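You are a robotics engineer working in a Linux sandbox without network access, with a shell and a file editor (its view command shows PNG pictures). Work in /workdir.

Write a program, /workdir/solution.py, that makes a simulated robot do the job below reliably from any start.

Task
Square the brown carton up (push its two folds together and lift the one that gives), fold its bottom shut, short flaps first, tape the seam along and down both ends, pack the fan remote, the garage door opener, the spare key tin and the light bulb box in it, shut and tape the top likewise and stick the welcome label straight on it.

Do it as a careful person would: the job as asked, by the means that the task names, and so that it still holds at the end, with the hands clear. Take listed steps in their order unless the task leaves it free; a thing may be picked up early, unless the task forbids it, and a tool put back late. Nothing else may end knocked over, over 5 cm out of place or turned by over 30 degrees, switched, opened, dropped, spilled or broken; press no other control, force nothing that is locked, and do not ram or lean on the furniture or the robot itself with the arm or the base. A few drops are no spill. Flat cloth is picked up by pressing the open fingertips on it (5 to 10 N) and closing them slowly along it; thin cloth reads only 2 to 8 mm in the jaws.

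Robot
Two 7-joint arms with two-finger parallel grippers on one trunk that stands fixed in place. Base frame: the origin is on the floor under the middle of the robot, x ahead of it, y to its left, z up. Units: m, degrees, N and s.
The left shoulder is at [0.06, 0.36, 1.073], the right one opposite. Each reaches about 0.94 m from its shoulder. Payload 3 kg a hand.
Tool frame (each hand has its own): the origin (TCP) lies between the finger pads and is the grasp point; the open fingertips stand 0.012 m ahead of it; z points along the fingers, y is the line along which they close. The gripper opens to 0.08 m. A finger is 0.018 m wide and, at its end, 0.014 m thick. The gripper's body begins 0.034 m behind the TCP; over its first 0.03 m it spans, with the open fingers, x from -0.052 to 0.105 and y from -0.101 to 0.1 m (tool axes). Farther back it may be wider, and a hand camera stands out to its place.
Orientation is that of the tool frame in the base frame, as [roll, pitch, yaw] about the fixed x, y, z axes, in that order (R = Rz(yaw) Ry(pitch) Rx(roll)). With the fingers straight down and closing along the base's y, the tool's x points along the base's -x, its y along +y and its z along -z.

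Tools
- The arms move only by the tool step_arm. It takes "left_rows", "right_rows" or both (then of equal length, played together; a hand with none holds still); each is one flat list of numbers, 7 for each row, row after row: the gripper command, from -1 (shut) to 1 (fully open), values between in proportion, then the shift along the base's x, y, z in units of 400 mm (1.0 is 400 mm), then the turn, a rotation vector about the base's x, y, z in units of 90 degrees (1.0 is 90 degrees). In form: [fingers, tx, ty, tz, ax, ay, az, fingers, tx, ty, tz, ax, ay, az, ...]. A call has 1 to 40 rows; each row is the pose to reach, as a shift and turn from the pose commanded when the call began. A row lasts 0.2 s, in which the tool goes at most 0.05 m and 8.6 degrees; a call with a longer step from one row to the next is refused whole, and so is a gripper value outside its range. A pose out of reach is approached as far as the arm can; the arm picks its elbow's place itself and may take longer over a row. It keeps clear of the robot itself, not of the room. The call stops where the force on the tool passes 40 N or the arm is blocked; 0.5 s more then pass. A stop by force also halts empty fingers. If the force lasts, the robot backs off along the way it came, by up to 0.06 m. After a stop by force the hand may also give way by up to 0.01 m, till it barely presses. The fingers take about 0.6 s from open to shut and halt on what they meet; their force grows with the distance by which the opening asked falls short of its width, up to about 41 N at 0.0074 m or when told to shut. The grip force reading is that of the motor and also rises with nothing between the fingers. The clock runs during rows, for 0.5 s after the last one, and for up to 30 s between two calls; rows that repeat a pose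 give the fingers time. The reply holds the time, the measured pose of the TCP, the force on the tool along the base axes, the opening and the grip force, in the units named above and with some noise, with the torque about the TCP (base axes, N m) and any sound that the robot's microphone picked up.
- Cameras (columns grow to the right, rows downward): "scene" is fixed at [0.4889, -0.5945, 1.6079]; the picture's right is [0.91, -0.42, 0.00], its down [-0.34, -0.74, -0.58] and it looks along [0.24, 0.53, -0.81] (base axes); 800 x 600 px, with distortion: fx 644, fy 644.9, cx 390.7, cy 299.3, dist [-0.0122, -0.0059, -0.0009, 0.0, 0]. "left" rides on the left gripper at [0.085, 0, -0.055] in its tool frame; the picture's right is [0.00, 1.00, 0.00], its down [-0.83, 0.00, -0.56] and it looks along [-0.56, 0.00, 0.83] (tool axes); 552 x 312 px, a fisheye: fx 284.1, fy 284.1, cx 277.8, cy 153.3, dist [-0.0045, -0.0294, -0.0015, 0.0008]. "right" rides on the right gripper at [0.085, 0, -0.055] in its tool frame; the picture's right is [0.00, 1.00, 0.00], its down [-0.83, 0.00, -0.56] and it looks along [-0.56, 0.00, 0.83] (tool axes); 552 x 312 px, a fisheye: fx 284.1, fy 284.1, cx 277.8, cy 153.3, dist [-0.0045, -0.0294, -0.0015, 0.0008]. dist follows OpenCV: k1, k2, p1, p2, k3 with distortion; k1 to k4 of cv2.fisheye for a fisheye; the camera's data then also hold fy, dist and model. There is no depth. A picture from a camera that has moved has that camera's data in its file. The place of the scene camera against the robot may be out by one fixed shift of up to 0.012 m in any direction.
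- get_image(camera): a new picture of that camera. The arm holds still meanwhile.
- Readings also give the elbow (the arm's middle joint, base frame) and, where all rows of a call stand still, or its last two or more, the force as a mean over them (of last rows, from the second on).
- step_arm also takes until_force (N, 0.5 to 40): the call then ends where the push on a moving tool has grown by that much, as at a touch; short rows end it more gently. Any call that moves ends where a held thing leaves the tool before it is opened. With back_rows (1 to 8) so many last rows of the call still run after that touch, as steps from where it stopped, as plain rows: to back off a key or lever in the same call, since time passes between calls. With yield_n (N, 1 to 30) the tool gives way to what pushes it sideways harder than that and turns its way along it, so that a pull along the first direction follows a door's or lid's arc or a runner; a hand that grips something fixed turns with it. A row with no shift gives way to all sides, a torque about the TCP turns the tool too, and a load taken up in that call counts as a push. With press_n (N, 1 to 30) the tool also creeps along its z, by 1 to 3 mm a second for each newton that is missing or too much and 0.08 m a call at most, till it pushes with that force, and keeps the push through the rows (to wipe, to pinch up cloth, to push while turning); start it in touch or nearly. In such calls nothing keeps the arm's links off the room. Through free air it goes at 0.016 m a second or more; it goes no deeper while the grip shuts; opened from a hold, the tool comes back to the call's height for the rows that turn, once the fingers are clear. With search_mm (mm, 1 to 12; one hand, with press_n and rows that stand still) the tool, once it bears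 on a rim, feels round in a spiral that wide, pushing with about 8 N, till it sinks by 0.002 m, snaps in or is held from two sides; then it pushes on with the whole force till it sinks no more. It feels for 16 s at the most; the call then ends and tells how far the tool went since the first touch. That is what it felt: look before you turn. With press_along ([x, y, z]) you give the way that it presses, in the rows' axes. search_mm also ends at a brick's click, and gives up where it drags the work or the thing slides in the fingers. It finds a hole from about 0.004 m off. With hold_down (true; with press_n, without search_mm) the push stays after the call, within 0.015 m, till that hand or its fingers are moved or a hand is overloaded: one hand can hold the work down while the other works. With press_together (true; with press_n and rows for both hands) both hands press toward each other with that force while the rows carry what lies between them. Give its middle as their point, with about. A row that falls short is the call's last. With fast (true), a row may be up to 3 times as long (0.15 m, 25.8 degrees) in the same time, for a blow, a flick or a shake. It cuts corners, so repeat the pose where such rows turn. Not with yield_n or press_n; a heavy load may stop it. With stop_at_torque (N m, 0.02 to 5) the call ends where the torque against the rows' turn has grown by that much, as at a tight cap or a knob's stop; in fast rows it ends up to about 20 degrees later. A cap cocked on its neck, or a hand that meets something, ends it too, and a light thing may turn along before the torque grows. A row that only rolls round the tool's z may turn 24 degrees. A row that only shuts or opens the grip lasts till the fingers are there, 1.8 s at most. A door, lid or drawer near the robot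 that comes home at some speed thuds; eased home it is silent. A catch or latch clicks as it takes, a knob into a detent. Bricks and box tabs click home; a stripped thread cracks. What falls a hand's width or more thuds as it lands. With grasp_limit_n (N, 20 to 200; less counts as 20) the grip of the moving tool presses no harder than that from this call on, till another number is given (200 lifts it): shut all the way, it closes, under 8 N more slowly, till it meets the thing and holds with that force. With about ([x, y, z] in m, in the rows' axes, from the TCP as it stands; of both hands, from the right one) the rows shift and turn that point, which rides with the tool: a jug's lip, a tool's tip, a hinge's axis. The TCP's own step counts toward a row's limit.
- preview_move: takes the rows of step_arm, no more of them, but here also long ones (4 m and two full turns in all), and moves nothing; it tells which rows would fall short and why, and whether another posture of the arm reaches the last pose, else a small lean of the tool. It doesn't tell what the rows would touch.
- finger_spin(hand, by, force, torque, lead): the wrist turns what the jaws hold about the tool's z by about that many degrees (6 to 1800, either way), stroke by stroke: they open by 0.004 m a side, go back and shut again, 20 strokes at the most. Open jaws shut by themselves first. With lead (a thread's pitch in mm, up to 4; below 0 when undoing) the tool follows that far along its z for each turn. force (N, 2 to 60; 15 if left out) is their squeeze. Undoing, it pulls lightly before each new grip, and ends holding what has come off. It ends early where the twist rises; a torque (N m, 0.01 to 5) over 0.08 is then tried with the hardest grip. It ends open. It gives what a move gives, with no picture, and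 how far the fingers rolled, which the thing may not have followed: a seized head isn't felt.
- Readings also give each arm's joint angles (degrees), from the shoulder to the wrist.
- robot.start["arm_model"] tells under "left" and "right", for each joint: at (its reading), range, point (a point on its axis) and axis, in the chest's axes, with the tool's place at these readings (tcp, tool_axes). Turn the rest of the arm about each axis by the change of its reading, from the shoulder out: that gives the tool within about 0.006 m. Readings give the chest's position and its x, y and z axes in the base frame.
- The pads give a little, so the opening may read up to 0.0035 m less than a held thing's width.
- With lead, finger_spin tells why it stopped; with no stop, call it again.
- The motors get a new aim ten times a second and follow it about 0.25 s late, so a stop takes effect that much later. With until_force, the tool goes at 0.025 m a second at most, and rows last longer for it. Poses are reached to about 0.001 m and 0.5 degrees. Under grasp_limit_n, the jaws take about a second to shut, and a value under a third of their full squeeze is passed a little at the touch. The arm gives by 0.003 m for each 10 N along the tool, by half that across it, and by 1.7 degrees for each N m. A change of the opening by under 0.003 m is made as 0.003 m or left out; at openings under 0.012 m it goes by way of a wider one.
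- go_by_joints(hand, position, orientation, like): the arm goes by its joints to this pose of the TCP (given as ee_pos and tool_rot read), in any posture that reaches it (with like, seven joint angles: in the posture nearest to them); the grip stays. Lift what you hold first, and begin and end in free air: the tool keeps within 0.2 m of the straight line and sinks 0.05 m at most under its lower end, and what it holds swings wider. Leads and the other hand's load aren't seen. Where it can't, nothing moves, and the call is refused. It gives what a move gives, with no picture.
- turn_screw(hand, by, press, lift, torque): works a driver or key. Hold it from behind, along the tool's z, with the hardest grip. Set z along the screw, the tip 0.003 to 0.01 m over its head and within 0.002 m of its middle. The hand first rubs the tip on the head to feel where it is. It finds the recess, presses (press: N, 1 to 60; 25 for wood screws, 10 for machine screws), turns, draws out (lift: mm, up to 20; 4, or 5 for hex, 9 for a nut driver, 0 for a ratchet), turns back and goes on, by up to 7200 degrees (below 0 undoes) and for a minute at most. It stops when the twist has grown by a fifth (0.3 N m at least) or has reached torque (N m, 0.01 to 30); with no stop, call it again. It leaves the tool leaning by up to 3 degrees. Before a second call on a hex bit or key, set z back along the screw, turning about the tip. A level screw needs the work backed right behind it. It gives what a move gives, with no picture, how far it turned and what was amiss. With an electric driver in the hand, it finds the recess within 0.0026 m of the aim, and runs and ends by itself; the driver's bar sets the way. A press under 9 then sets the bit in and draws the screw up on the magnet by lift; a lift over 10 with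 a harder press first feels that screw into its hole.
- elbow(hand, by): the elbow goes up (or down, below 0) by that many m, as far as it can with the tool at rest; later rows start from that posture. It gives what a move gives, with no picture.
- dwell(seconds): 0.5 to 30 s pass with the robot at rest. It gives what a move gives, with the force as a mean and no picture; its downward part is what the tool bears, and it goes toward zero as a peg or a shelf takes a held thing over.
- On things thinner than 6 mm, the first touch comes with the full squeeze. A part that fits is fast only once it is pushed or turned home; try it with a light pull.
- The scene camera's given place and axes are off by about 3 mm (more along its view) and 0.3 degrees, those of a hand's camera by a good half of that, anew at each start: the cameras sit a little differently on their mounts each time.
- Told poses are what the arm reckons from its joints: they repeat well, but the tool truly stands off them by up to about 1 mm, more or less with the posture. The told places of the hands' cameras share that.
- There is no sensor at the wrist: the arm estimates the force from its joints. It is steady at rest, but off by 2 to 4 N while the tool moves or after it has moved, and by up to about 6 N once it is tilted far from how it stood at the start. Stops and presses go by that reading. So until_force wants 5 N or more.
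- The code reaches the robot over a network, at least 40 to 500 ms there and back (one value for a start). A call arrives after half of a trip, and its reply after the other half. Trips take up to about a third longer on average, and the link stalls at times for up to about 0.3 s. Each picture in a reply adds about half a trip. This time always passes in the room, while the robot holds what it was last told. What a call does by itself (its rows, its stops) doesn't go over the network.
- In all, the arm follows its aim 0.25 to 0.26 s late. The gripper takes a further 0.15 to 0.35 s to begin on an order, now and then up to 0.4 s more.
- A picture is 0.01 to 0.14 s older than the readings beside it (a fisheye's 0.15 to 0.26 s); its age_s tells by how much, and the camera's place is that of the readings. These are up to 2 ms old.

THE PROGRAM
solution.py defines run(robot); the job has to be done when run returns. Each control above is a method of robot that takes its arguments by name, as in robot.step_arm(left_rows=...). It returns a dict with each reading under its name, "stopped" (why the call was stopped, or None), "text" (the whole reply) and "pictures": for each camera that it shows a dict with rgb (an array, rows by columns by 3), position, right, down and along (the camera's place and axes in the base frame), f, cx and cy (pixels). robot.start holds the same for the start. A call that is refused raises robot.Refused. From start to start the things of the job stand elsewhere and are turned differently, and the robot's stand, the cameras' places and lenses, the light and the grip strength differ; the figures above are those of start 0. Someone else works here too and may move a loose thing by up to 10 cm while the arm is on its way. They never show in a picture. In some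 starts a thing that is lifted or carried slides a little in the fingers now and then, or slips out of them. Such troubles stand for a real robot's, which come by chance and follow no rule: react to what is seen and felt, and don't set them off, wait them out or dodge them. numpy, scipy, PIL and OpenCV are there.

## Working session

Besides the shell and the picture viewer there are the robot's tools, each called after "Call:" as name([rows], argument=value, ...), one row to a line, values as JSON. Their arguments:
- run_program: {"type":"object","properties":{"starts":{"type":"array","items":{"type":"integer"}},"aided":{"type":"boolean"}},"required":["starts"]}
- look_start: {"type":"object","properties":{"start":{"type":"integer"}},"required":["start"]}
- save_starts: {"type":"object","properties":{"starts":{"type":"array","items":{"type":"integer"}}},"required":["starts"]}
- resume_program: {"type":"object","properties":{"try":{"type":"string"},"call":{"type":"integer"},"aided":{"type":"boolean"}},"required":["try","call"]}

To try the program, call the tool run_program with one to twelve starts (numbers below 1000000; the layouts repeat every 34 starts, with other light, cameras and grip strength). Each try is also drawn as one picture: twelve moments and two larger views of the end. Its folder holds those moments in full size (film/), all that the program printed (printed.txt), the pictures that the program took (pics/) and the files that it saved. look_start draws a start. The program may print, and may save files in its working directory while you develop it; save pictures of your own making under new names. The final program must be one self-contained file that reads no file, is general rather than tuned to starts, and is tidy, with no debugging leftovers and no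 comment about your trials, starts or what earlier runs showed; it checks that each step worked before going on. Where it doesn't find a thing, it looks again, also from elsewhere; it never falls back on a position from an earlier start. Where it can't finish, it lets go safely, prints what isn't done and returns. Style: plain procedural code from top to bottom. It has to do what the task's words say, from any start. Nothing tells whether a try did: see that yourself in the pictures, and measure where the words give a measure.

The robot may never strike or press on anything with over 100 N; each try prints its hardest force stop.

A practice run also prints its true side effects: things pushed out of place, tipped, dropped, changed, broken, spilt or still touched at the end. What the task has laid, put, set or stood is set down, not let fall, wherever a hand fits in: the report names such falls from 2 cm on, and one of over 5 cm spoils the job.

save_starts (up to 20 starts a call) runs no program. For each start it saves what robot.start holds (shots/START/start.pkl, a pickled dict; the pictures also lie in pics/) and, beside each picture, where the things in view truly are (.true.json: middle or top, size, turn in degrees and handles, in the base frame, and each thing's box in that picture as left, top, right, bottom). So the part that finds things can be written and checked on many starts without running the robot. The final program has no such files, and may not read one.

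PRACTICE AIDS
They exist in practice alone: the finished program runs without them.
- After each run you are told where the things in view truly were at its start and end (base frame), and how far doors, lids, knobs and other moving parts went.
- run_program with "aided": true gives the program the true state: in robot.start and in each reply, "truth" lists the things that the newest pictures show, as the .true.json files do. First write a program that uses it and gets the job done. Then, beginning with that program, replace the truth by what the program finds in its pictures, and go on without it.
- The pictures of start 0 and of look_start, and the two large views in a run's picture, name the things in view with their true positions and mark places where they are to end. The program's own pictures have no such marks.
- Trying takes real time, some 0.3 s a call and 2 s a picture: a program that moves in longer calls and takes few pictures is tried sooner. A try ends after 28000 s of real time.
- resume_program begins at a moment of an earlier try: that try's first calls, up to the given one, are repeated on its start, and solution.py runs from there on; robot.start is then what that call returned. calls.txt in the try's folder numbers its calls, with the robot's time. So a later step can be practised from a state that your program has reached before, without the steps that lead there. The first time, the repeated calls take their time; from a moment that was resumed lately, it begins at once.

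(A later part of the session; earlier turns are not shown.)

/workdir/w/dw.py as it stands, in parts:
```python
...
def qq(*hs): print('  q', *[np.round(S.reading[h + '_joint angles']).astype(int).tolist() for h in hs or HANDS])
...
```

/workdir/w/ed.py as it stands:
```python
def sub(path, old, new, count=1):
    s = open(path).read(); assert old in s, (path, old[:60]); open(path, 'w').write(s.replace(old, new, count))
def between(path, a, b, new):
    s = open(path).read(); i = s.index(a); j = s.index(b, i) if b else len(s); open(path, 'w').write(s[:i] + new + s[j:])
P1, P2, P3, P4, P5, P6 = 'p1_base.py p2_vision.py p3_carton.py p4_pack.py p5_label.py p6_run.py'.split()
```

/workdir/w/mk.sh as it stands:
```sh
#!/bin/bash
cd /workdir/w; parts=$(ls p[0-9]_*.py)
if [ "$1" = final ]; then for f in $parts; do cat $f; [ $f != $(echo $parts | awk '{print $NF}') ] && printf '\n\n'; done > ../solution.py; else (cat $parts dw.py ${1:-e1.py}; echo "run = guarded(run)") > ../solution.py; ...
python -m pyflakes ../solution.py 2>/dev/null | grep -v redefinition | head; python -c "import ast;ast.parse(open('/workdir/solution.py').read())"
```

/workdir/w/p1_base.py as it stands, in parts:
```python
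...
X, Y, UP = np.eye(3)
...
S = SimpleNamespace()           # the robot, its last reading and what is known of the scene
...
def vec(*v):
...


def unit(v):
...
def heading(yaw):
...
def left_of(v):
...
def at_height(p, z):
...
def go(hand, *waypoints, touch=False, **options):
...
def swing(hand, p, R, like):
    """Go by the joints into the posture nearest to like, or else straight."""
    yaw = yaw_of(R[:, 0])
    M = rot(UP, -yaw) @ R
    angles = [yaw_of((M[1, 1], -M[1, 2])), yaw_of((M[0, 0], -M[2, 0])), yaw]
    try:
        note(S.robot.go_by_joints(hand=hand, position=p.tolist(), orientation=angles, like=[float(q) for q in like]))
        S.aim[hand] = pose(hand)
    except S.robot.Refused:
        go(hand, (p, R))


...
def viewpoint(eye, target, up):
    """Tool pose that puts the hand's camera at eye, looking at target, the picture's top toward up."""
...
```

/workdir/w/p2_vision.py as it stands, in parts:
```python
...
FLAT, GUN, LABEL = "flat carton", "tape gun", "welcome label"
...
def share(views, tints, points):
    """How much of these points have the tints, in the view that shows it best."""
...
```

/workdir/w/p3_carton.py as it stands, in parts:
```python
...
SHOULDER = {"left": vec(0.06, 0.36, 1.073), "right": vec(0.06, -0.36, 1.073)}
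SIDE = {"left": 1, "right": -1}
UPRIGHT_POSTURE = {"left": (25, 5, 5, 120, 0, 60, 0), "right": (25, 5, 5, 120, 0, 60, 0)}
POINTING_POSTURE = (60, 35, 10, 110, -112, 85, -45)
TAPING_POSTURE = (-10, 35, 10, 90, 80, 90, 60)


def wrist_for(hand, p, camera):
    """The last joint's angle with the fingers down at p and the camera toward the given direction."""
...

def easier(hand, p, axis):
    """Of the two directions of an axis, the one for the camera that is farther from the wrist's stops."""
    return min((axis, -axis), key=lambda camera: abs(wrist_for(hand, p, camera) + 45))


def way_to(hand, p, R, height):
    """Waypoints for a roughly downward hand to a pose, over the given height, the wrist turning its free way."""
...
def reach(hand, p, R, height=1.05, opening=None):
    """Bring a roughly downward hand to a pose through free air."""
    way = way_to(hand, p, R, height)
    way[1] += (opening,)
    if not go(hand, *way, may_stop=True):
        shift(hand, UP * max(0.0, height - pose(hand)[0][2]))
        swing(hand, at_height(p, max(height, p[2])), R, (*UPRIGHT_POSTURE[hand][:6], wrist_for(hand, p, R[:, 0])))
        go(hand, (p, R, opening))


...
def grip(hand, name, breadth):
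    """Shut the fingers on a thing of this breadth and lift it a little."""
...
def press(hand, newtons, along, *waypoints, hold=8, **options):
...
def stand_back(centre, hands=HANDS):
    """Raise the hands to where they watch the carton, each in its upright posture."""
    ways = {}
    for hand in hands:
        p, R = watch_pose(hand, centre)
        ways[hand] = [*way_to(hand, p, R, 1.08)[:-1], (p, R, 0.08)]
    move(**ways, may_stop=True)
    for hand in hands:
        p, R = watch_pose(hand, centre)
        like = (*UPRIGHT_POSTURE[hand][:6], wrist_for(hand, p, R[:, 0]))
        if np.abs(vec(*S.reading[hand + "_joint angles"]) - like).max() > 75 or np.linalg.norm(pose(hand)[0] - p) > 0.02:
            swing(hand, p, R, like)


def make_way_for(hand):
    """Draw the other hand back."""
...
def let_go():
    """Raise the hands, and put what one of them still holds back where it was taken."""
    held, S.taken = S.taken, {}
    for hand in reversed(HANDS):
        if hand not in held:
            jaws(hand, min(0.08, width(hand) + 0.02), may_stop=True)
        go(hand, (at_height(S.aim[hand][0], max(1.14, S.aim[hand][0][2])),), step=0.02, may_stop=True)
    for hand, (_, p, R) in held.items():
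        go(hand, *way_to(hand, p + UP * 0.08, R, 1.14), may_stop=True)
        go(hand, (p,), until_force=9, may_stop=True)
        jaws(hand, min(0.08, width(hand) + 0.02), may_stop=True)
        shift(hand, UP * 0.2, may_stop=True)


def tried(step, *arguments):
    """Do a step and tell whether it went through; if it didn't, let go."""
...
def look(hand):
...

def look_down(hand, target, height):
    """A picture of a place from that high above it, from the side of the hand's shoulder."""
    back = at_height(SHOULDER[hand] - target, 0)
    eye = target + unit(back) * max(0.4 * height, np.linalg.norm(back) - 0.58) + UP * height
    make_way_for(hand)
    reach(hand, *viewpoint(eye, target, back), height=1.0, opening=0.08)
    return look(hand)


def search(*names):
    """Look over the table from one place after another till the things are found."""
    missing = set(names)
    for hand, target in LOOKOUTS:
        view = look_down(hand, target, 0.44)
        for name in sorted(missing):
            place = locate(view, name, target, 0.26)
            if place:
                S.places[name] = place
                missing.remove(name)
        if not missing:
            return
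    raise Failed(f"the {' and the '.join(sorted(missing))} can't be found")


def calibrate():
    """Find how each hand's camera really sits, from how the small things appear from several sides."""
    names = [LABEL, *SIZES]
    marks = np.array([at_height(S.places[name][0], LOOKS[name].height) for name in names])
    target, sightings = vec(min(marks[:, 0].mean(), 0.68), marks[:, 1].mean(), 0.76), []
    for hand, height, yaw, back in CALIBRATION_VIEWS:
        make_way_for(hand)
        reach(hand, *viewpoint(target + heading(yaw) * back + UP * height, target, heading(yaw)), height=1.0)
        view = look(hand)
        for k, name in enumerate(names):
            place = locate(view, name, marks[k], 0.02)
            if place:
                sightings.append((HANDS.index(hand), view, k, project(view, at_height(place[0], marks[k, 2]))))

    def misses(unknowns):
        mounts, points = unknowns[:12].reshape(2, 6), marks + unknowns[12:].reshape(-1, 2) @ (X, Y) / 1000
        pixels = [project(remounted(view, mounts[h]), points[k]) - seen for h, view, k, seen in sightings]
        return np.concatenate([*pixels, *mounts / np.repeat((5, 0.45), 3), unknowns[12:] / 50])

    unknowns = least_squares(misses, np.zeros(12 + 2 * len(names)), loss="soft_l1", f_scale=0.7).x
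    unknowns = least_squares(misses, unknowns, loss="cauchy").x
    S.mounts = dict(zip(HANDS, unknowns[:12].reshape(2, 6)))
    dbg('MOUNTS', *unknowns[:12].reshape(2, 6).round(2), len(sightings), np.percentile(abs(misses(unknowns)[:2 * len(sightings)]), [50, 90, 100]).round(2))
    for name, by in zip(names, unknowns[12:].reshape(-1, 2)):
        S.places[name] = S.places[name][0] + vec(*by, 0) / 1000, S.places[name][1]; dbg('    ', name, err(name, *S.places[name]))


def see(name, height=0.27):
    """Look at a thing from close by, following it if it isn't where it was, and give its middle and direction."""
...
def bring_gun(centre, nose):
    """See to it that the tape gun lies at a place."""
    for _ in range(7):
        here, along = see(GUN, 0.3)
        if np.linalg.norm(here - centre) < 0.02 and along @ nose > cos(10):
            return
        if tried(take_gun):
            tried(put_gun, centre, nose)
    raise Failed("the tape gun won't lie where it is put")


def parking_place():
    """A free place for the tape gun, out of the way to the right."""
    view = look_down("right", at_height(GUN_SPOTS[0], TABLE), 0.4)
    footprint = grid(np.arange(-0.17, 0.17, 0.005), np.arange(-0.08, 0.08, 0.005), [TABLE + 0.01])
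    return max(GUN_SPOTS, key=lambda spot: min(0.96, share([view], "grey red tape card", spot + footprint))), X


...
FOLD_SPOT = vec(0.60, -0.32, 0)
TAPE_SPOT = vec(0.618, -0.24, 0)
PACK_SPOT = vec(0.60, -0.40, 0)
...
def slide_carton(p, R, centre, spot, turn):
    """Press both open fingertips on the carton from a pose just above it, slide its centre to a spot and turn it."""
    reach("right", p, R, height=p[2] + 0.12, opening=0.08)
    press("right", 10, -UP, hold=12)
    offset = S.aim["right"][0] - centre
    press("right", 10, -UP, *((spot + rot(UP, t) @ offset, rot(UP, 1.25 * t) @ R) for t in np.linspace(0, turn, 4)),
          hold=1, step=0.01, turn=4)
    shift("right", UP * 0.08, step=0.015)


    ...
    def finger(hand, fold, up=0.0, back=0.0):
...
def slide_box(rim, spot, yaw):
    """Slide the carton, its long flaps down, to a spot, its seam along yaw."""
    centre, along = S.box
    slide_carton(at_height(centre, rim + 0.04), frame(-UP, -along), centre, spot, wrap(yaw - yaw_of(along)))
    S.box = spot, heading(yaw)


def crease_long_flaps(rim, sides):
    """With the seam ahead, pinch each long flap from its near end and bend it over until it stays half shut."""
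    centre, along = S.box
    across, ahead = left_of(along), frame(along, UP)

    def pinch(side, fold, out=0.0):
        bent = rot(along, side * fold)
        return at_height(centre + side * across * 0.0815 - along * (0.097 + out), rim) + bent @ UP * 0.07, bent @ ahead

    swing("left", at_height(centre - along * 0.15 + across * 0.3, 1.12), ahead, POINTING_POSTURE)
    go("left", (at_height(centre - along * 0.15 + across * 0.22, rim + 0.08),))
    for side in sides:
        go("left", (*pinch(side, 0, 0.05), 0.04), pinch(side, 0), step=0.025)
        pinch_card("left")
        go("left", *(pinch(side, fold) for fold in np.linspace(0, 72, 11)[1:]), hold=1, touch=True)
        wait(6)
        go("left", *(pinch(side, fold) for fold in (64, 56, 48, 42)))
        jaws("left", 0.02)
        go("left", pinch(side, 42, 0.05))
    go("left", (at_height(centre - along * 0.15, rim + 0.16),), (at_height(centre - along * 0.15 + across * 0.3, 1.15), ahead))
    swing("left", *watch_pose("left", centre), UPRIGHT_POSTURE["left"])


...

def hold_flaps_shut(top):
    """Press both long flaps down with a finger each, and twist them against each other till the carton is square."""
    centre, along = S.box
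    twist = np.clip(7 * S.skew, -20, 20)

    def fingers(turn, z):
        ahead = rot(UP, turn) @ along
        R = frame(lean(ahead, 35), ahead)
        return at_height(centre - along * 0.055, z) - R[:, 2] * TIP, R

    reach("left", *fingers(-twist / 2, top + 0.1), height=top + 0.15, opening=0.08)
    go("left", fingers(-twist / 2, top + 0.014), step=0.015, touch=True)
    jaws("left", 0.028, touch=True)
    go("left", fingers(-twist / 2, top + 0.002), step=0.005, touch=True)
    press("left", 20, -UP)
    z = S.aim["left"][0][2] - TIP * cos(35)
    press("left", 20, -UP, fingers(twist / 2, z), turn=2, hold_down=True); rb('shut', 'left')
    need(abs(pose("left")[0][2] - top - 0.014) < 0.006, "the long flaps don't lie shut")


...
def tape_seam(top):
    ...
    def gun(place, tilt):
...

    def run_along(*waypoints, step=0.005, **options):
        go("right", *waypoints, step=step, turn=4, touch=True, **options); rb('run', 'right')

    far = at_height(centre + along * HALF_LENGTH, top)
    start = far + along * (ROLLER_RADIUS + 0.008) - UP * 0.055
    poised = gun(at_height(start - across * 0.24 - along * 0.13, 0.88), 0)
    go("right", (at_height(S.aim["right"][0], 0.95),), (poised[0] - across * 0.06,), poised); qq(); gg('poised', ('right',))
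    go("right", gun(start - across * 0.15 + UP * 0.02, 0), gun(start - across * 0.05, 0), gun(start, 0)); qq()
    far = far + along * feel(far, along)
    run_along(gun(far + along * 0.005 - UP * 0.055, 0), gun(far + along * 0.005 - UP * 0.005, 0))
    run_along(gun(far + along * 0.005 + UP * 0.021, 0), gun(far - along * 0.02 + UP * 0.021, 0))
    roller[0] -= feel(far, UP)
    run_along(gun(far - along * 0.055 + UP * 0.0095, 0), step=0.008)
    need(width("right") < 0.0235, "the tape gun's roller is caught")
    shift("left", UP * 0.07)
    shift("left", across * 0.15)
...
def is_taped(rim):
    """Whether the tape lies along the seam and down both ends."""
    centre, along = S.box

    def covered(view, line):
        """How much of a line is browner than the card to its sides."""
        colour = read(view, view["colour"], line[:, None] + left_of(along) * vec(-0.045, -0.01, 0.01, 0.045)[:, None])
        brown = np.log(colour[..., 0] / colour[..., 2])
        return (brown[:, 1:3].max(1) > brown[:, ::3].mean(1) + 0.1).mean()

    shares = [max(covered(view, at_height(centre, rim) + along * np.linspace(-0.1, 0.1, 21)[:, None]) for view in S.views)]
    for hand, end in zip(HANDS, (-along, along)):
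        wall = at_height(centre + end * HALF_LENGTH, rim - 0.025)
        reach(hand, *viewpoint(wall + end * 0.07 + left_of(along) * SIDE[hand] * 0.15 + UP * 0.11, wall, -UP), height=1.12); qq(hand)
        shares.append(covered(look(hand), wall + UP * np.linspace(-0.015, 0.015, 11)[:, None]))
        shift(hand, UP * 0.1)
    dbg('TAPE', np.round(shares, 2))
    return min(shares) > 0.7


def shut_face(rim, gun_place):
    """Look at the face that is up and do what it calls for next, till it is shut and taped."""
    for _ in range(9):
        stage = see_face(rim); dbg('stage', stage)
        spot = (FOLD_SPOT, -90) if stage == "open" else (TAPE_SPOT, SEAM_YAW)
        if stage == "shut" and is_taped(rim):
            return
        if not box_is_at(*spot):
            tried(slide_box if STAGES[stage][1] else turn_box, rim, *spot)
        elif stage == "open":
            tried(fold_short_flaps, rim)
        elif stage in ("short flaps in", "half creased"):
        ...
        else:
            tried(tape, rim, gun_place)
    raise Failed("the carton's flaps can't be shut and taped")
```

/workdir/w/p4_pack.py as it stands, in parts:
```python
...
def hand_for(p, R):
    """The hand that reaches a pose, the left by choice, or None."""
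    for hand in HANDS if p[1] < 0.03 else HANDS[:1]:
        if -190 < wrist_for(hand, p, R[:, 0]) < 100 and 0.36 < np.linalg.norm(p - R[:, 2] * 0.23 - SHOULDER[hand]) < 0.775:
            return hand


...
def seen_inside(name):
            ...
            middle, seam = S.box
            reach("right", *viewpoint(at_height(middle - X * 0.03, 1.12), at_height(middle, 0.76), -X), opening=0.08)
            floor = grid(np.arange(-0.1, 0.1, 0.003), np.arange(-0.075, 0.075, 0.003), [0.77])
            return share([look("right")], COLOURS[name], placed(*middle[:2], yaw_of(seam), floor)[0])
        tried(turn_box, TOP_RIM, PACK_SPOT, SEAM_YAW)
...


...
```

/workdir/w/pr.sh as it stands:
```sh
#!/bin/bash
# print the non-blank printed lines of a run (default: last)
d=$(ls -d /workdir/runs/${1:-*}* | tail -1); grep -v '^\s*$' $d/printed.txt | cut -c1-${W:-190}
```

```bash
cd /workdir/w; python - <<'E'
from ed import *
sub(P1,'''    except S.robot.Refused:
        go(hand, (p, R))''','''    except S.robot.Refused:
        go(hand, (p, R), may_stop=True)''')
sub(P3,'''def easier(hand, p, axis):
    """Of the two directions of an axis, the one for the camera that is farther from the wrist's stops."""
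    return min((axis, -axis), key=lambda camera: abs(wrist_for(hand, p, camera) + 45))
''','''def upright(hand, p, R):
    """The usual posture for a roughly downward hand."""
    return *UPRIGHT_POSTURE, wrist_for(hand, p, R[:, 0])


def stretch(hand, p, R):
    """How far a pose takes the wrist from the shoulder."""
    return np.linalg.norm(p - R[:, 2] * 0.23 - SHOULDER[hand])
''')
sub(P3,'''UPRIGHT_POSTURE = {"left": (25, 5, 5, 120, 0, 60, 0), "right": (25, 5, 5, 120, 0, 60, 0)}''','UPRIGHT_POSTURE = (25, 5, 5, 120, 0, 60)')
sub(P3,'''TAPING_POSTURE = (-10, 35, 10, 90, 80, 90, 60)
''','')
sub(P3,"R, (*UPRIGHT_POSTURE[hand][:6], wrist_for(hand, p, R[:, 0])))","R, upright(hand, p, R))")
sub(P3,"like = (*UPRIGHT_POSTURE[hand][:6], wrist_for(hand, p, R[:, 0]))","like = upright(hand, p, R)")
sub(P3,'''UPRIGHT_POSTURE["left"])''','''(*UPRIGHT_POSTURE, 0))''')
sub(P3,'''        go(hand, *way_to(hand, p + UP * 0.08, R, 1.14), may_stop=True)
        go(hand, (p,), until_force=9, may_stop=True)''','''        swing(hand, at_height(p, 1.05), R, upright(hand, p, R))
        go(hand, (p + UP * 0.06, R), may_stop=True)
        go(hand, (p, R), until_force=9, may_stop=True)''')
between(P3,'def look_down(','def search(','''def look_from(hand, eye, target, up, height=1.0):
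    """A picture of a place from eye, or from as near to there as the hand reaches."""
    while stretch(hand, *viewpoint(eye, target, up)) > 0.77:
        eye = eye + unit(SHOULDER[hand] - eye) * 0.02
    reach(hand, *viewpoint(eye, target, up), height=height, opening=0.08)
    return look(hand)


def look_down(hand, target, height):
    """A picture of a place from that high above it, from the side of the hand's shoulder."""
    back = at_height(SHOULDER[hand] - target, 0)
    make_way_for(hand)
    return look_from(hand, target + unit(back) * max(0.4 * height, np.linalg.norm(back) - 0.58) + UP * height, target, back)


''')
sub(P3,'''        reach(hand, *viewpoint(target + heading(yaw) * back + UP * height, target, heading(yaw)), height=1.0)
        view = look(hand)
''','''        view = look_from(hand, target + heading(yaw) * back + UP * height, target, heading(yaw))
''')
sub(P3,'''        reach(hand, *viewpoint(wall + end * 0.07 + left_of(along) * SIDE[hand] * 0.15 + UP * 0.11, wall, -UP), height=1.12); qq(hand)
        shares.append(covered(look(hand), wall''','''        view = look_from(hand, wall + end * 0.07 + left_of(along) * SIDE[hand] * 0.15 + UP * 0.11, wall, -UP, 1.12); qq(hand)
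        shares.append(covered(view, wall''')
sub(P4,'''            reach("right", *viewpoint(at_height(middle - X * 0.03, 1.12), at_height(middle, 0.76), -X), opening=0.08)
''','''            view = look_from("right", at_height(middle - X * 0.03, 1.12), at_height(middle, 0.76), -X, 1.05)
''')
sub(P4,'share([look("right")]','share([view]')
sub(P4,'0.36 < np.linalg.norm(p - R[:, 2] * 0.23 - SHOULDER[hand]) < 0.775','0.36 < stretch(hand, p, R) < 0.775')
sub(P3,'''    go("right", gun(start - across * 0.15 + UP * 0.02, 0), gun(start - across * 0.05, 0), gun(start, 0)); qq()''',
'''    go("right", gun(far - across * 0.16 - along * 0.08 + UP * 0.03, 0), gun(at_height(start, top + 0.025), 0)); qq()
    go("right", gun(start, 0), step=0.012); qq()''')
sub(P3,'''    see(GUN, 0.3)
    hold_flaps_shut''','''    hold_flaps_shut''')
sub(P3,'''        else:
            tried(tape, rim''','''        else:
            see(GUN, 0.3)
            tried(tape, rim''')
sub(P3,'press("right", 10, -UP, hold=12)','press("right", 10, -UP, hold=22)')
sub(P3,'at_height(centre, rim + 0.04), frame','at_height(centre, rim + 0.06), frame')
sub(P3,'TAPE_SPOT = vec(0.618, -0.24, 0)','TAPE_SPOT = vec(0.612, -0.24, 0)')
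E
grep -n "easier\|UPRIGHT_POSTURE" p*.py; ./mk.sh
```

```text
p3_carton.py:5:UPRIGHT_POSTURE = (25, 5, 5, 120, 0, 60)
p3_carton.py:16:    return *UPRIGHT_POSTURE, wrist_for(hand, p, R[:, 0])
p3_carton.py:510:    swing("left", *watch_pose("left", centre), (*UPRIGHT_POSTURE, 0))
```

Call:
run_program(starts=[102,104,109,121], aided=true)

```text
start 102: the program ran to its end; ended at 1370 s after 562 calls; force stops 0; side effects: none; picture: runs/081_start102/film.png
truly, at the start (base frame, m): brown carton middle [0.694, -0.146, 0.742], turned -96.0 degrees; fan remote middle [0.654, 0.111, 0.75], turned 140.0 degrees; brown carton inside top [0.65, -0.141, 0.823], turned -96.0 degrees; garage door opener middle [0.556, 0.174, 0.75], turned 100.0 degrees; spare key tin middle [0.659, 0.225, 0.752], turned 6.0 degrees; light bulb box middle [0.753, 0.131, 0.759], turned 95.0 degrees; welcome label middle [0.86, 0.104, 0.815], turned -77.0 degrees; brown carton back bottom flap middle [0.586, -0.295, 0.751], turned to 0.0 degrees (shut 90.0, open 0.0); brown carton front bottom flap middle [0.603, -0.136, 0.742], turned to 0.0 degrees (shut 90.0, open 0.0); brown carton left bottom flap middle [0.61, -0.107, 0.748], turned to 0.0 degrees (shut 90.0, open 0.0); brown carton back wall middle [0.676, -0.305, 0.751], turned to 178.0 degrees (shut 90.0, open 0.0); brown carton left wall middle [0.697, -0.116, 0.748], turned to 2.0 degrees (shut 90.0, open 0.0); brown carton back top flap middle [0.767, -0.315, 0.751], turned to 0.0 degrees (shut 90.0, open 0.0); brown carton front top flap middle [0.785, -0.156, 0.742], turned to 0.0 degrees (shut 90.0, open 0.0); brown carton left top flap middle [0.784, -0.126, 0.748], turned to 0.0 degrees (shut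 90.0, open 0.0); globe bulb middle [0.63, 0.488, 0.772], turned -90.0 degrees
truly, at the end (base frame, m): brown carton middle [0.609, -0.482, 0.792], turned -173.0 degrees; fan remote middle [0.618, -0.244, 0.75], turned 180.0 degrees; brown carton inside top [0.6, -0.401, 0.748], turned -173.0 degrees; garage door opener middle [0.594, -0.356, 0.754], turned -83.0 degrees; spare key tin middle [0.605, -0.44, 0.756], turned -83.0 degrees; light bulb box middle [0.753, 0.131, 0.759], turned 95.0 degrees; welcome label middle [0.86, 0.104, 0.815], turned -77.0 degrees; brown carton front top flap middle [0.609, -0.483, 0.884], turned to -1.5 degrees (shut 90.0, open 0.0); brown carton back top flap middle [0.59, -0.318, 0.884], turned to -1.5 degrees (shut 90.0, open 0.0); brown carton left top flap middle [0.711, -0.387, 0.88], turned to -0.1 degrees (shut 90.0, open 0.0); brown carton right top flap middle [0.49, -0.414, 0.88], turned to 1.0 degrees (shut 90.0, open 0.0); brown carton back wall middle [0.591, -0.319, 0.792], turned to 89.8 degrees (shut 90.0, open 0.0); brown carton left wall middle [0.711, -0.387, 0.792], turned to 90.2 degrees (shut 90.0, open 0.0); brown carton right wall middle [0.489, -0.414, 0.792], turned to 90.2 degrees (shut 90.0, open 0.0); brown carton left bottom flap middle [0.671, -0.392, 0.746], turned to 89.9 degrees (shut 90.0, open 0.0); brown carton front bottom flap middle [0.604, -0.442, 0.742], turned to 90.2 degrees (shut 90.0, open 0.0)
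truly, parts that move: brown carton back bottom flap turns from 90 (shut) to 0 (open) degrees: 0 at the start, -0.1 to 90.4 on the way, 90.1 at the end; brown carton front bottom flap turns from 90 (shut) to 0 (open) degrees: 0 at the start, 0 to 90.4 on the way, 90.2 at the end; brown carton left bottom flap turns from 90 (shut) to 0 (open) degrees: 0 at the start, 0 to 150.7 on the way, 89.9 at the end; brown carton back wall turns from 90 (shut) to 0 (open) degrees: 178 at the start, 45 to 178 on the way, 89.8 at the end; brown carton left wall turns from 90 (shut) to 0 (open) degrees: 2 at the start, 2 to 135 on the way, 90.2 at the end; brown carton back top flap turns from 90 (shut) to 0 (open) degrees: 0 at the start, -2.8 to 4 on the way, -1.5 at the end; brown carton front top flap turns from 90 (shut) to 0 (open) degrees: 0 at the start, -3.3 to 1.1 on the way, -1.5 at the end; brown carton left top flap turns from 90 (shut) to 0 (open) degrees: 0 at the start, -0.3 to 0.4 on the way, -0.1 at the end
5 |r [0.617, -0.4, 1.03] F[-2.1, 0.3, -0.2] w0.0799
  q [46, 9, 7, 94, 0, 60, -5] [31, 29, -43, 91, 12, 97, -14]
Stopped: the fan remote isn't in the carton. Not done: packing the fan remote, packing the light bulb box, shutting and taping the top, sticking the label on, putting the tape gun back.

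start 104: the program ran to its end; ended at 1259 s after 544 calls; force stops 1, the hardest at 40 N; side effects: ho label is still touched; picture: runs/081_start104/film.png
truly, at the start (base frame, m): brown carton middle [0.665, -0.216, 0.742], turned -78.0 degrees; fan remote middle [0.522, -0.069, 0.75], turned -178.0 degrees; brown carton inside top [0.621, -0.225, 0.823], turned -78.0 degrees; garage door opener middle [0.482, 0.134, 0.75], turned -131.0 degrees; spare key tin middle [0.53, 0.03, 0.752], turned 79.0 degrees; light bulb box middle [0.679, 0.117, 0.759], turned 123.0 degrees; welcome label middle [0.673, -0.016, 0.815], turned -89.0 degrees; globe bulb middle [0.53, 0.388, 0.772], turned -90.0 degrees; label feeder middle [0.699, -0.016, 0.777], turned -89.0 degrees; brown carton front bottom flap middle [0.575, -0.235, 0.742], turned to 0.0 degrees (shut 90.0, open 0.0); brown carton left bottom flap middle [0.573, -0.204, 0.748], turned to 0.0 degrees (shut 90.0, open 0.0); brown carton back bottom flap middle [0.607, -0.391, 0.751], turned to 0.0 degrees (shut 90.0, open 0.0); finial nut middle [0.53, 0.432, 0.774], turned -90.0 degrees; center post middle [0.53, 0.475, 0.791], turned -90.0 degrees; brown carton left wall middle [0.659, -0.187, 0.748], turned to 2.0 degrees (shut 90.0, open 0.0); brown carton back wall middle [0.697, -0.373, 0.751], turned to 178.0 degrees (shut 90.0, open 0.0)
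truly, at the end (base frame, m): brown carton middle [0.607, -0.157, 0.792], turned 8.0 degrees; welcome label middle [0.482, -0.146, 1.095], turned 6.0 degrees; brown carton front top flap middle [0.613, -0.198, 0.843], turned to 90.3 degrees (shut 90.0, open 0.0); brown carton left top flap middle [0.547, -0.249, 0.839], turned to 90.7 degrees (shut 90.0, open 0.0); brown carton back top flap middle [0.622, -0.279, 0.843], turned to 90.1 degrees (shut 90.0, open 0.0); brown carton right top flap middle [0.687, -0.228, 0.839], turned to 90.6 degrees (shut 90.0, open 0.0); brown carton left wall middle [0.506, -0.254, 0.792], turned to 90.9 degrees (shut 90.0, open 0.0); brown carton back wall middle [0.627, -0.32, 0.792], turned to 89.1 degrees (shut 90.0, open 0.0); brown carton right wall middle [0.728, -0.223, 0.792], turned to 90.9 degrees (shut 90.0, open 0.0); label feeder middle [0.699, -0.016, 0.777], turned -89.0 degrees
truly, parts that move: brown carton front bottom flap turns from 90 (shut) to 0 (open) degrees: 0 at the start, -0.1 to 90.3 on the way, 90 at the end; brown carton left bottom flap turns from 90 (shut) to 0 (open) degrees: 0 at the start, 0 to 150.7 on the way, 89.7 at the end; brown carton back bottom flap turns from 90 (shut) to 0 (open) degrees: 0 at the start, 0 to 90.3 on the way, 90 at the end; brown carton left wall turns from 90 (shut) to 0 (open) degrees: 2 at the start, 2 to 135 on the way, 90.9 at the end; brown carton back wall turns from 90 (shut) to 0 (open) degrees: 178 at the start, 45 to 178 on the way, 89.1 at the end; brown carton left top flap turns from 90 (shut) to 0 (open) degrees: 0 at the start, 0 to 151.5 on the way, 90.7 at the end; brown carton front top flap turns from 90 (shut) to 0 (open) degrees: 0 at the start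, -3.4 to 90.4 on the way, 90.3 at the end; brown carton right bottom flap turns from 90 (shut) to 0 (open) degrees: -0 at the start, -0 to 150.4 on the way, 89.7 at the end
rton") ['label_carton:1417']
 t1255 |l [0.519, -0.13, 1.069] F[-2.9, 0.7, 1.5] w0.08 |r [0.481, -0.466, 1.192] F[-2.4, 1.2, 1.5] w0.08
  q [36, 18, 12, 97, -4, 58, 2] [-27, -26, 5, 128, 20, 75, -85]
Stopped: the label isn't on the carton. Not done: sticking the label on, putting the tape gun back.

start 109: the program ran to its end; ended at 1155 s after 474 calls; force stops 0; side effects: none; picture: runs/081_start109/film.png
truly, at the start (base frame, m): brown carton middle [0.623, -0.146, 0.742], turned -88.0 degrees; fan remote middle [0.596, 0.063, 0.75], turned 22.0 degrees; brown carton inside top [0.579, -0.147, 0.823], turned -88.0 degrees; garage door opener middle [0.548, 0.169, 0.75], turned -150.0 degrees; spare key tin middle [0.73, 0.066, 0.752], turned -86.0 degrees; light bulb box middle [0.654, 0.186, 0.759], turned 45.0 degrees; welcome label middle [0.809, 0.13, 0.815], turned -90.0 degrees; brown carton back bottom flap middle [0.537, -0.308, 0.751], turned to 0.0 degrees (shut 90.0, open 0.0); brown carton right bottom flap middle [0.541, -0.338, 0.745], turned to -0.0 degrees (shut 90.0, open 0.0); brown carton front bottom flap middle [0.532, -0.149, 0.742], turned to 0.0 degrees (shut 90.0, open 0.0); brown carton left bottom flap middle [0.535, -0.118, 0.748], turned to 0.0 degrees (shut 90.0, open 0.0); brown carton back wall middle [0.628, -0.306, 0.751], turned to 178.0 degrees (shut 90.0, open 0.0); brown carton right wall middle [0.629, -0.336, 0.745], turned to 2.0 degrees (shut 90.0, open 0.0); brown carton left wall middle [0.622, -0.116, 0.748], turned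 to 2.0 degrees (shut 90.0, open 0.0); globe bulb middle [0.58, 0.488, 0.772], turned -90.0 degrees; label feeder middle [0.835, 0.13, 0.777], turned -90.0 degrees
truly, at the end (base frame, m): brown carton middle [0.602, -0.16, 0.792], turned 10.0 degrees; welcome label middle [0.609, -0.202, 0.845], turned -80.0 degrees; red tape gun middle [0.664, -0.488, 0.769], turned 7.0 degrees; brown carton back top flap middle [0.621, -0.281, 0.843], turned to 90.3 degrees (shut 90.0, open 0.0); brown carton back wall middle [0.628, -0.321, 0.792], turned to 89.3 degrees (shut 90.0, open 0.0); brown carton left top flap middle [0.545, -0.253, 0.839], turned to 90.8 degrees (shut 90.0, open 0.0); brown carton right top flap middle [0.685, -0.228, 0.838], turned to 91.1 degrees (shut 90.0, open 0.0); brown carton front top flap middle [0.609, -0.2, 0.843], turned to 90.3 degrees (shut 90.0, open 0.0); brown carton left wall middle [0.505, -0.259, 0.792], turned to 90.7 degrees (shut 90.0, open 0.0); brown carton right wall middle [0.725, -0.222, 0.792], turned to 90.7 degrees (shut 90.0, open 0.0); globe bulb middle [0.58, 0.488, 0.772], turned -90.0 degrees; finial nut middle [0.58, 0.532, 0.774], turned -90.0 degrees
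truly, parts that move: brown carton back bottom flap turns from 90 (shut) to 0 (open) degrees: 0 at the start, -0.1 to 90.5 on the way, 90 at the end; brown carton right bottom flap turns from 90 (shut) to 0 (open) degrees: -0 at the start, -0 to 151 on the way, 89.8 at the end; brown carton front bottom flap turns from 90 (shut) to 0 (open) degrees: 0 at the start, -0.1 to 90.5 on the way, 90 at the end; brown carton left bottom flap turns from 90 (shut) to 0 (open) degrees: 0 at the start, 0 to 150.7 on the way, 89.8 at the end; brown carton back wall turns from 90 (shut) to 0 (open) degrees: 178 at the start, 45 to 178 on the way, 89.3 at the end; brown carton right wall turns from 90 (shut) to 0 (open) degrees: 2 at the start, 2 to 135 on the way, 90.7 at the end; brown carton left wall turns from 90 (shut) to 0 (open) degrees: 2 at the start, 2 to 135 on the way, 90.7 at the end; brown carton back top flap turns from 90 (shut) to 0 (open) degrees: 0 at the start, -3 to 90.5 on the way, 90.3 at the end
bel {'centre': [0.609, -0.202, 0.845], 'size': [0.076, 0.114, 0.0], 'yaw': -80.0, 'tilt': 0, 'foot_top_z': [0.844, 0.845]}
===== 10 putting the tape gun back t1148 call 471
  pic 93 right
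   locate tape gun sure 0.99 [ 0.6658 -0.4876] 7.6 err [1.8 0.4] 0.6
The carton is packed, taped and labelled.

start 121: the program ran to its end; ended at 1543 s after 641 calls; force stops 0; side effects: none; picture: runs/081_start121/film.png
truly, at the start (base frame, m): brown carton middle [0.634, -0.134, 0.742], turned -83.0 degrees; fan remote middle [0.723, 0.176, 0.75], turned -26.0 degrees; brown carton inside top [0.59, -0.139, 0.823], turned -83.0 degrees; garage door opener middle [0.478, 0.137, 0.75], turned 42.0 degrees; spare key tin middle [0.593, 0.082, 0.752], turned 43.0 degrees; light bulb box middle [0.679, 0.067, 0.759], turned -82.0 degrees; welcome label middle [0.821, 0.051, 0.815], turned -100.0 degrees; brown carton back bottom flap middle [0.564, -0.304, 0.751], turned to 0.0 degrees (shut 90.0, open 0.0); brown carton front bottom flap middle [0.543, -0.145, 0.742], turned to 0.0 degrees (shut 90.0, open 0.0); brown carton left bottom flap middle [0.543, -0.115, 0.748], turned to 0.0 degrees (shut 90.0, open 0.0); brown carton right bottom flap middle [0.571, -0.333, 0.745], turned to -0.0 degrees (shut 90.0, open 0.0); brown carton back wall middle [0.654, -0.292, 0.751], turned to 178.0 degrees (shut 90.0, open 0.0); brown carton left wall middle [0.63, -0.104, 0.748], turned to 2.0 degrees (shut 90.0, open 0.0); brown carton right wall middle [0.658, -0.322, 0.745], turned to 2.0 degrees (shut 90.0, open 0.0); globe bulb middle [0.53, 0.438, 0.772], turned -90.0 degrees; brown carton left top flap middle [0.717, -0.092, 0.748], turned to 0.0 degrees (shut 90.0, open 0.0)
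truly, at the end (base frame, m): brown carton middle [0.602, -0.158, 0.792], turned 9.0 degrees; welcome label middle [0.613, -0.196, 0.845], turned -81.0 degrees; red tape gun middle [0.692, -0.542, 0.769], turned -2.0 degrees; brown carton back top flap middle [0.621, -0.279, 0.843], turned to 90.3 degrees (shut 90.0, open 0.0); brown carton back wall middle [0.628, -0.319, 0.792], turned to 89.8 degrees (shut 90.0, open 0.0); brown carton left top flap middle [0.545, -0.25, 0.839], turned to 90.8 degrees (shut 90.0, open 0.0); brown carton right top flap middle [0.685, -0.227, 0.839], turned to 90.7 degrees (shut 90.0, open 0.0); brown carton back bottom flap middle [0.621, -0.279, 0.742], turned to 90.0 degrees (shut 90.0, open 0.0); brown carton front top flap middle [0.609, -0.198, 0.843], turned to 90.3 degrees (shut 90.0, open 0.0); brown carton left wall middle [0.505, -0.257, 0.792], turned to 90.2 degrees (shut 90.0, open 0.0); brown carton right wall middle [0.725, -0.221, 0.792], turned to 90.2 degrees (shut 90.0, open 0.0); carton leaflet middle [0.992, -0.345, 0.873], turned -94.0 degrees
truly, parts that move: brown carton back bottom flap turns from 90 (shut) to 0 (open) degrees: 0 at the start, -0.2 to 90.5 on the way, 90 at the end; brown carton front bottom flap turns from 90 (shut) to 0 (open) degrees: 0 at the start, -0.2 to 90.5 on the way, 90 at the end; brown carton left bottom flap turns from 90 (shut) to 0 (open) degrees: 0 at the start, 0 to 151 on the way, 89.8 at the end; brown carton right bottom flap turns from 90 (shut) to 0 (open) degrees: -0 at the start, -0 to 151 on the way, 89.8 at the end; brown carton back wall turns from 90 (shut) to 0 (open) degrees: 178 at the start, 45 to 178 on the way, 89.8 at the end; brown carton left wall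 turns from 90 (shut) to 0 (open) degrees: 2 at the start, 2 to 135 on the way, 90.2 at the end; brown carton right wall turns from 90 (shut) to 0 (open) degrees: 2 at the start, 2 to 135 on the way, 90.2 at the end; brown carton left top flap turns from 90 (shut) to 0 (open) degrees: 0 at the start, 0 to 151.5 on the way, 90.8 at the end
{'centre': [0.613, -0.196, 0.845], 'size': [0.076, 0.114, 0.0], 'yaw': -81.0, 'tilt': 0, 'foot_top_z': [0.844, 0.845]}
===== 10 putting the tape gun back t1536 call 638
  pic 106 right
   locate tape gun sure 0.95 [ 0.6916 -0.5417] -1.1 err [-0.4  0.3] 0.9
The carton is packed, taped and labelled.
```

```bash
cd /workdir/w
for s in 102 104 109 121; do echo "#### $s"; ./pr.sh 081_start$s | grep -E '=====|FAILED|STOP|SHORT|!!|HEARD|TAPE|INSIDE|LABEL|^stage' | cut -c1-170 | grep -v '^stage' | tail -n +3 | head -42; done
```

```text
#### 102
===== 2 squaring the carton up t76 call 37
===== 3 shutting and taping the bottom t155 call 67
   HEARD t351 heard: rip, rip
   HEARD t358 heard: rip
   HEARD t360 heard: rip
   HEARD t376 heard: rip, rip, rip, rip, rip
   HEARD t391 heard: rip
   HEARD t395 heard: rip
   HEARD t404 heard: snap
TAPE [1. 1. 1.]
===== 4 packing the spare key tin t483 call 196
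INSIDE 0.000 0.062
===== 5 packing the garage door opener t565 call 229
INSIDE 0.001 0.074
===== 6 packing the fan remote t645 call 262
FAILED Failed("the fan remote isn't in the fingers") ['fetch_and_put:1328', 'put_in_carton:1314', 'grip_item:1279', 'grip:574', 'need:29']
INSIDE 0.056 0.059
FAILED Failed("the fan remote can't be brought to hand") ['fetch_and_put:1330']
INSIDE 0.056 0.056
FAILED Failed("the fan remote can't be brought to hand") ['fetch_and_put:1330']
INSIDE 0.056 0.055
FAILED Failed("the fan remote can't be brought to hand") ['fetch_and_put:1330']
INSIDE 0.056 0.051
FAILED Failed("the fan remote can't be brought to hand") ['fetch_and_put:1330']
INSIDE 0.056 0.053
FAILED Failed("the fan remote isn't in the carton") ['<lambda>:1447', 'pack:1355']
#### 104
===== 2 squaring the carton up t72 call 37
===== 3 shutting and taping the bottom t149 call 67
   HEARD t334 heard: rip
   HEARD t337 heard: rip
   HEARD t344 heard: rip
   HEARD t346 heard: rip
   HEARD t362 heard: rip, rip, rip, rip
   HEARD t380 heard: rip, rip
   HEARD t388 heard: snap
TAPE [1. 1. 1.]
===== 4 packing the spare key tin t466 call 196
INSIDE 0.000 0.063
===== 5 packing the garage door opener t560 call 235
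INSIDE 0.001 0.078
===== 6 packing the fan remote t636 call 268
INSIDE 0.062 0.149
===== 7 packing the light bulb box t709 call 301
INSIDE 0.000 0.143
===== 8 shutting and taping the top t782 call 334
   HEARD t960 heard: rip, snap, rip
   HEARD t963 heard: snap, rip, rip
   HEARD t970 heard: rip
   HEARD t972 heard: rip
   HEARD t988 heard: rip, rip, rip, rip
   HEARD t1006 heard: rip, rip, snap, rip
   HEARD t1015 heard: snap
TAPE [1. 1. 1.]
===== 9 sticking the label on t1047 call 441
   STOP stopped in row 5 (left hand): the force on the tool passed its limit at 40 N (the readings are from after the stop); the commanded pose is now the mea
FAILED Failed('a move of the left hand ended early (stopped in row 5 (left hand): the force on the tool passed its limit at 40 N (the readings are from after the stop); t
FAILED Failed("the welcome label can't be found") ['take_label:1363', 'see:727', 'search:691']
FAILED Failed("the welcome label can't be found") ['take_label:1363', 'see:727', 'search:691']
FAILED Failed("the label isn't on the carton") ['label_carton:1417']
#### 109
===== 2 squaring the carton up t74 call 37
===== 3 shutting and taping the bottom t150 call 66
   HEARD t340 heard: rip, rip
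   HEARD t347 heard: rip
   HEARD t349 heard: rip
   HEARD t365 heard: rip, rip, rip, rip, rip
   HEARD t380 heard: rip, rip
   HEARD t384 heard: rip, rip
   HEARD t392 heard: snap
TAPE [1. 1. 1.]
===== 4 packing the spare key tin t472 call 195
INSIDE 0.000 0.064
===== 5 packing the garage door opener t569 call 234
INSIDE 0.000 0.073
===== 6 packing the fan remote t647 call 267
INSIDE 0.065 0.147
===== 7 packing the light bulb box t728 call 300
INSIDE 0.000 0.141
===== 8 shutting and taping the top t808 call 334
   HEARD t992 heard: rip
   HEARD t995 heard: snap, rip, rip
   HEARD t1002 heard: rip
   HEARD t1004 heard: rip
   HEARD t1021 heard: rip, rip, rip, rip, rip
   HEARD t1036 heard: rip
   HEARD t1039 heard: rip, rip, snap, rip
   HEARD t1046 heard: snap
TAPE [1. 1. 1.]
===== 9 sticking the label on t1079 call 440
LABEL 8.556898593310875e-05 0.0413608875555882 0.2206789501883737
===== 10 putting the tape gun back t1148 call 471
#### 121
===== 2 squaring the carton up t74 call 37
===== 3 shutting and taping the bottom t151 call 67
   HEARD t342 heard: rip, rip
   HEARD t349 heard: rip, rip
   HEARD t351 heard: rip
   HEARD t367 heard: rip, rip, rip, rip, rip
   HEARD t382 heard: rip
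   HEARD t386 heard: rip
FAILED Failed("the tape isn't cut") ['tape:1125', 'tape_seam:1116', 'need:29']
   HEARD t405 heard: snap
TAPE [1. 1. 1.]
===== 4 packing the spare key tin t473 call 197
INSIDE 0.000 0.058
===== 5 packing the garage door opener t553 call 230
INSIDE 0.000 0.072
===== 6 packing the fan remote t629 call 263
INSIDE 0.065 0.150
===== 7 packing the light bulb box t740 call 310
   STOP stopped in row 1 (left hand): the force on the tool changed by as much as was asked; the commanded pose now lies on the row's line, as far along as th
FAILED Failed("the light bulb box can't be brought to hand") ['fetch_and_put:1330']
INSIDE 0.000 0.000
   STOP stopped in row 1 (left hand): the force on the tool changed by as much as was asked; the commanded pose now lies on the row's line, as far along as th
INSIDE 0.000 0.144
===== 8 shutting and taping the top t1195 call 500
   HEARD t1378 heard: rip
   HEARD t1381 heard: snap, rip, rip
   HEARD t1388 heard: rip
   HEARD t1390 heard: rip
   HEARD t1406 heard: rip, rip, rip, rip, rip
   HEARD t1421 heard: rip, rip
   HEARD t1424 heard: rip, snap, rip
   HEARD t1433 heard: snap
TAPE [1. 1. 1.]
===== 9 sticking the label on t1466 call 607
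LABEL 0.001793954574662138 0.041945935691755296 -0.2373301086495303
===== 10 putting the tape gun back t1536 call 638
```

```bash
cd /workdir/w; ./pr.sh 081_start109 | sed -n '/===== 8/,/===== 9/p' | grep -vE 'locate|^  q|carton \[' | sed -n '/^shut/,$p' | cut -c1-150; ./pr.sh 081_start121 | sed -n '/===== 3/,/===== 4/p' | grep -vE 'locate|carton \[|pic' | sed -n '/^held/,/^BOX/p' | cut -c1-150
```

```text
shut t967 |l [0.551, -0.251, 0.858] F[-1.5, 3.1, 19.7] w0.0283
grip t974 |r [0.619, -0.817, 0.769] F[-2.5, -4.2, 0.9] w0.022
  pic 80 right
   GUN taken centre [ 4.  -0.5 10. ] handle [  0.   1. -15.] ff 38.8 M [0.41, 0.26, -0.03]  bbf=90 btf=90.3 bw=89.3 ftf=90.4 lbf=89.7 ltf=90.8 lw=90.7
  pic 81 right
   GUN poised centre [ 4.  -0.5 11. ] handle [ -1.  -0. -15.] ff 39.2 M [0.05, -0.12, -0.12]  bbf=90 btf=90.3 bw=89.3 ftf=90.4 lbf=89.7 ltf=91.1 lw=90
   HEARD t992 heard: rip
feel 0.0002 t992 |l [0.551, -0.252, 0.858] F[-1.2, 2.3, 19.8] w0.0283 |r [0.764, -0.216, 0.972] F[4.9, -0.9, -5.8] w0.022
   HEARD t995 heard: snap, rip, rip
run t995 |r [0.761, -0.217, 1.024] F[6.5, -0.4, -5.8] w0.022
run t998 |r [0.735, -0.221, 1.049] F[1.2, -0.5, -5.0] w0.022
   HEARD t1002 heard: rip
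feel -0.0037 t1002 |l [0.551, -0.252, 0.858] F[-0.6, 1.5, 19.3] w0.0283 |r [0.735, -0.22, 1.036] F[2.7, -0.5, 3.7] w0.022
   HEARD t1004 heard: rip
run t1004 |r [0.703, -0.226, 1.036] F[1.9, -0.6, 11.2] w0.022
held t1014 |l [0.571, -0.174, 0.858] F[-8.2, 3.5, 24.4] w0.0395
   HEARD t1021 heard: rip, rip, rip, rip, rip
run t1021 |r [0.478, -0.262, 1.035] F[3.3, -1.5, 12.9] w0.022
run t1031 |r [0.324, -0.287, 0.913] F[-0.7, -2.4, -3.8] w0.022
   HEARD t1036 heard: rip
feel -0.0021 t1036 |l [0.572, -0.174, 0.858] F[-3.9, 1.2, 24.0] w0.0395 |r [0.333, -0.286, 0.913] F[-6.1, -4.0, -3.4] w0.022
   HEARD t1039 heard: rip, rip, snap, rip
run t1039 |r [0.335, -0.285, 0.874] F[-7.8, -4.7, -2.5] w0.022
run t1042 |r [0.365, -0.28, 0.915] F[-3.1, -2.9, -4.3] w0.022
run t1044 |r [0.384, -0.277, 0.931] F[-2.3, -3.2, -6.6] w0.022
   HEARD t1046 heard: snap
run t1046 |r [0.397, -0.275, 0.941] F[-4.1, -2.9, -4.4] w0.022
  pic 82 right
   GUN put centre [ 3.   0.5 11. ] handle [  0.   1. -15.] ff 39.0 M [-0.02, 0.28, 0.08]  btf=90.2 bw=89.3 fbf=90.1 ftf=90.4 lbf=89.8 ltf=91.8 lw=90.7
set t1062 |r [0.628, -0.51, 0.77] F[-0.8, -0.6, 0.8] w0.0598
  pic 83 left
  pic 84 right
BOX [ 0.6145 -0.2399] yaw 9.8 skew 0.7  btf=90.2 ftf=90.4 ltf=91.8
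stage shut
  pic 85 left
  pic 86 right
TAPE [1. 1. 1.]
===== 9 sticking the label on t1079 call 440
held t361 |l [0.576, -0.171, 0.938] F[-4.9, 0.8, 25.1] w0.0398
  q [37, 33, 10, 100, 43, 23, -74] [-15, 29, 13, 88, 64, 92, 62]
   HEARD t367 heard: rip, rip, rip, rip, rip
run t367 |r [0.48, -0.259, 1.115] F[0.5, 0.5, 4.9] w0.023
  q [37, 33, 10, 100, 43, 23, -74] [-22, -10, 8, 139, 69, 95, 26]
run t378 |r [0.324, -0.285, 0.994] F[0.5, -0.3, -3.4] w0.0222
  q [36, 33, 10, 100, 43, 23, -74] [-25, -15, -5, 169, 66, 95, -48]
   HEARD t382 heard: rip
feel -0.0067 t382 |l [0.577, -0.171, 0.938] F[-2.8, 0.1, 25.4] w0.0398 |r [0.338, -0.282, 0.994] F[-5.7, 0.7, -4.5] w0.0226
   HEARD t386 heard: rip
run t386 |r [0.342, -0.282, 0.954] F[-3.5, -2.3, -4.2] w0.0234
  q [36, 33, 10, 100, 43, 23, -74] [-22, -4, -4, 165, 69, 91, -54]
run t389 |r [0.372, -0.277, 0.995] F[0.4, 2.8, -4.6] w0.0234
run t391 |r [0.392, -0.274, 1.013] F[1.1, 1.3, -5.7] w0.0234
run t392 |r [0.405, -0.272, 1.022] F[-1.5, 1.4, -5.2] w0.0234
run t394 |r [0.416, -0.27, 1.031] F[-8.4, -0.5, -1.1] w0.0234
run t396 |r [0.43, -0.268, 1.039] F[-12.8, -0.8, 3.5] w0.0238
Letting go, as the tape isn't cut.
FAILED Failed("the tape isn't cut") ['tape:1125', 'tape_seam:1116', 'need:29']
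 t396 |l [0.578, -0.17, 0.938] F[0.3, 0.9, 24.6] w0.0398 |r [0.43, -0.268, 1.039] F[-12.8, -0.8, 3.5] w0.0238
  q [36, 33, 10, 100, 43, 23, -74] [-18, -10, 2, 150, 68, 91, 4]
   HEARD t405 heard: snap
BOX [ 0.6178 -0.2331] yaw 9.2 skew 0.1 err [1.8 3.4] 0.2 true skew -0.2  bbf=90.4 bw=89.8 fbf=90.4 lbf=92 lw=90.2 rbf=91.8
```

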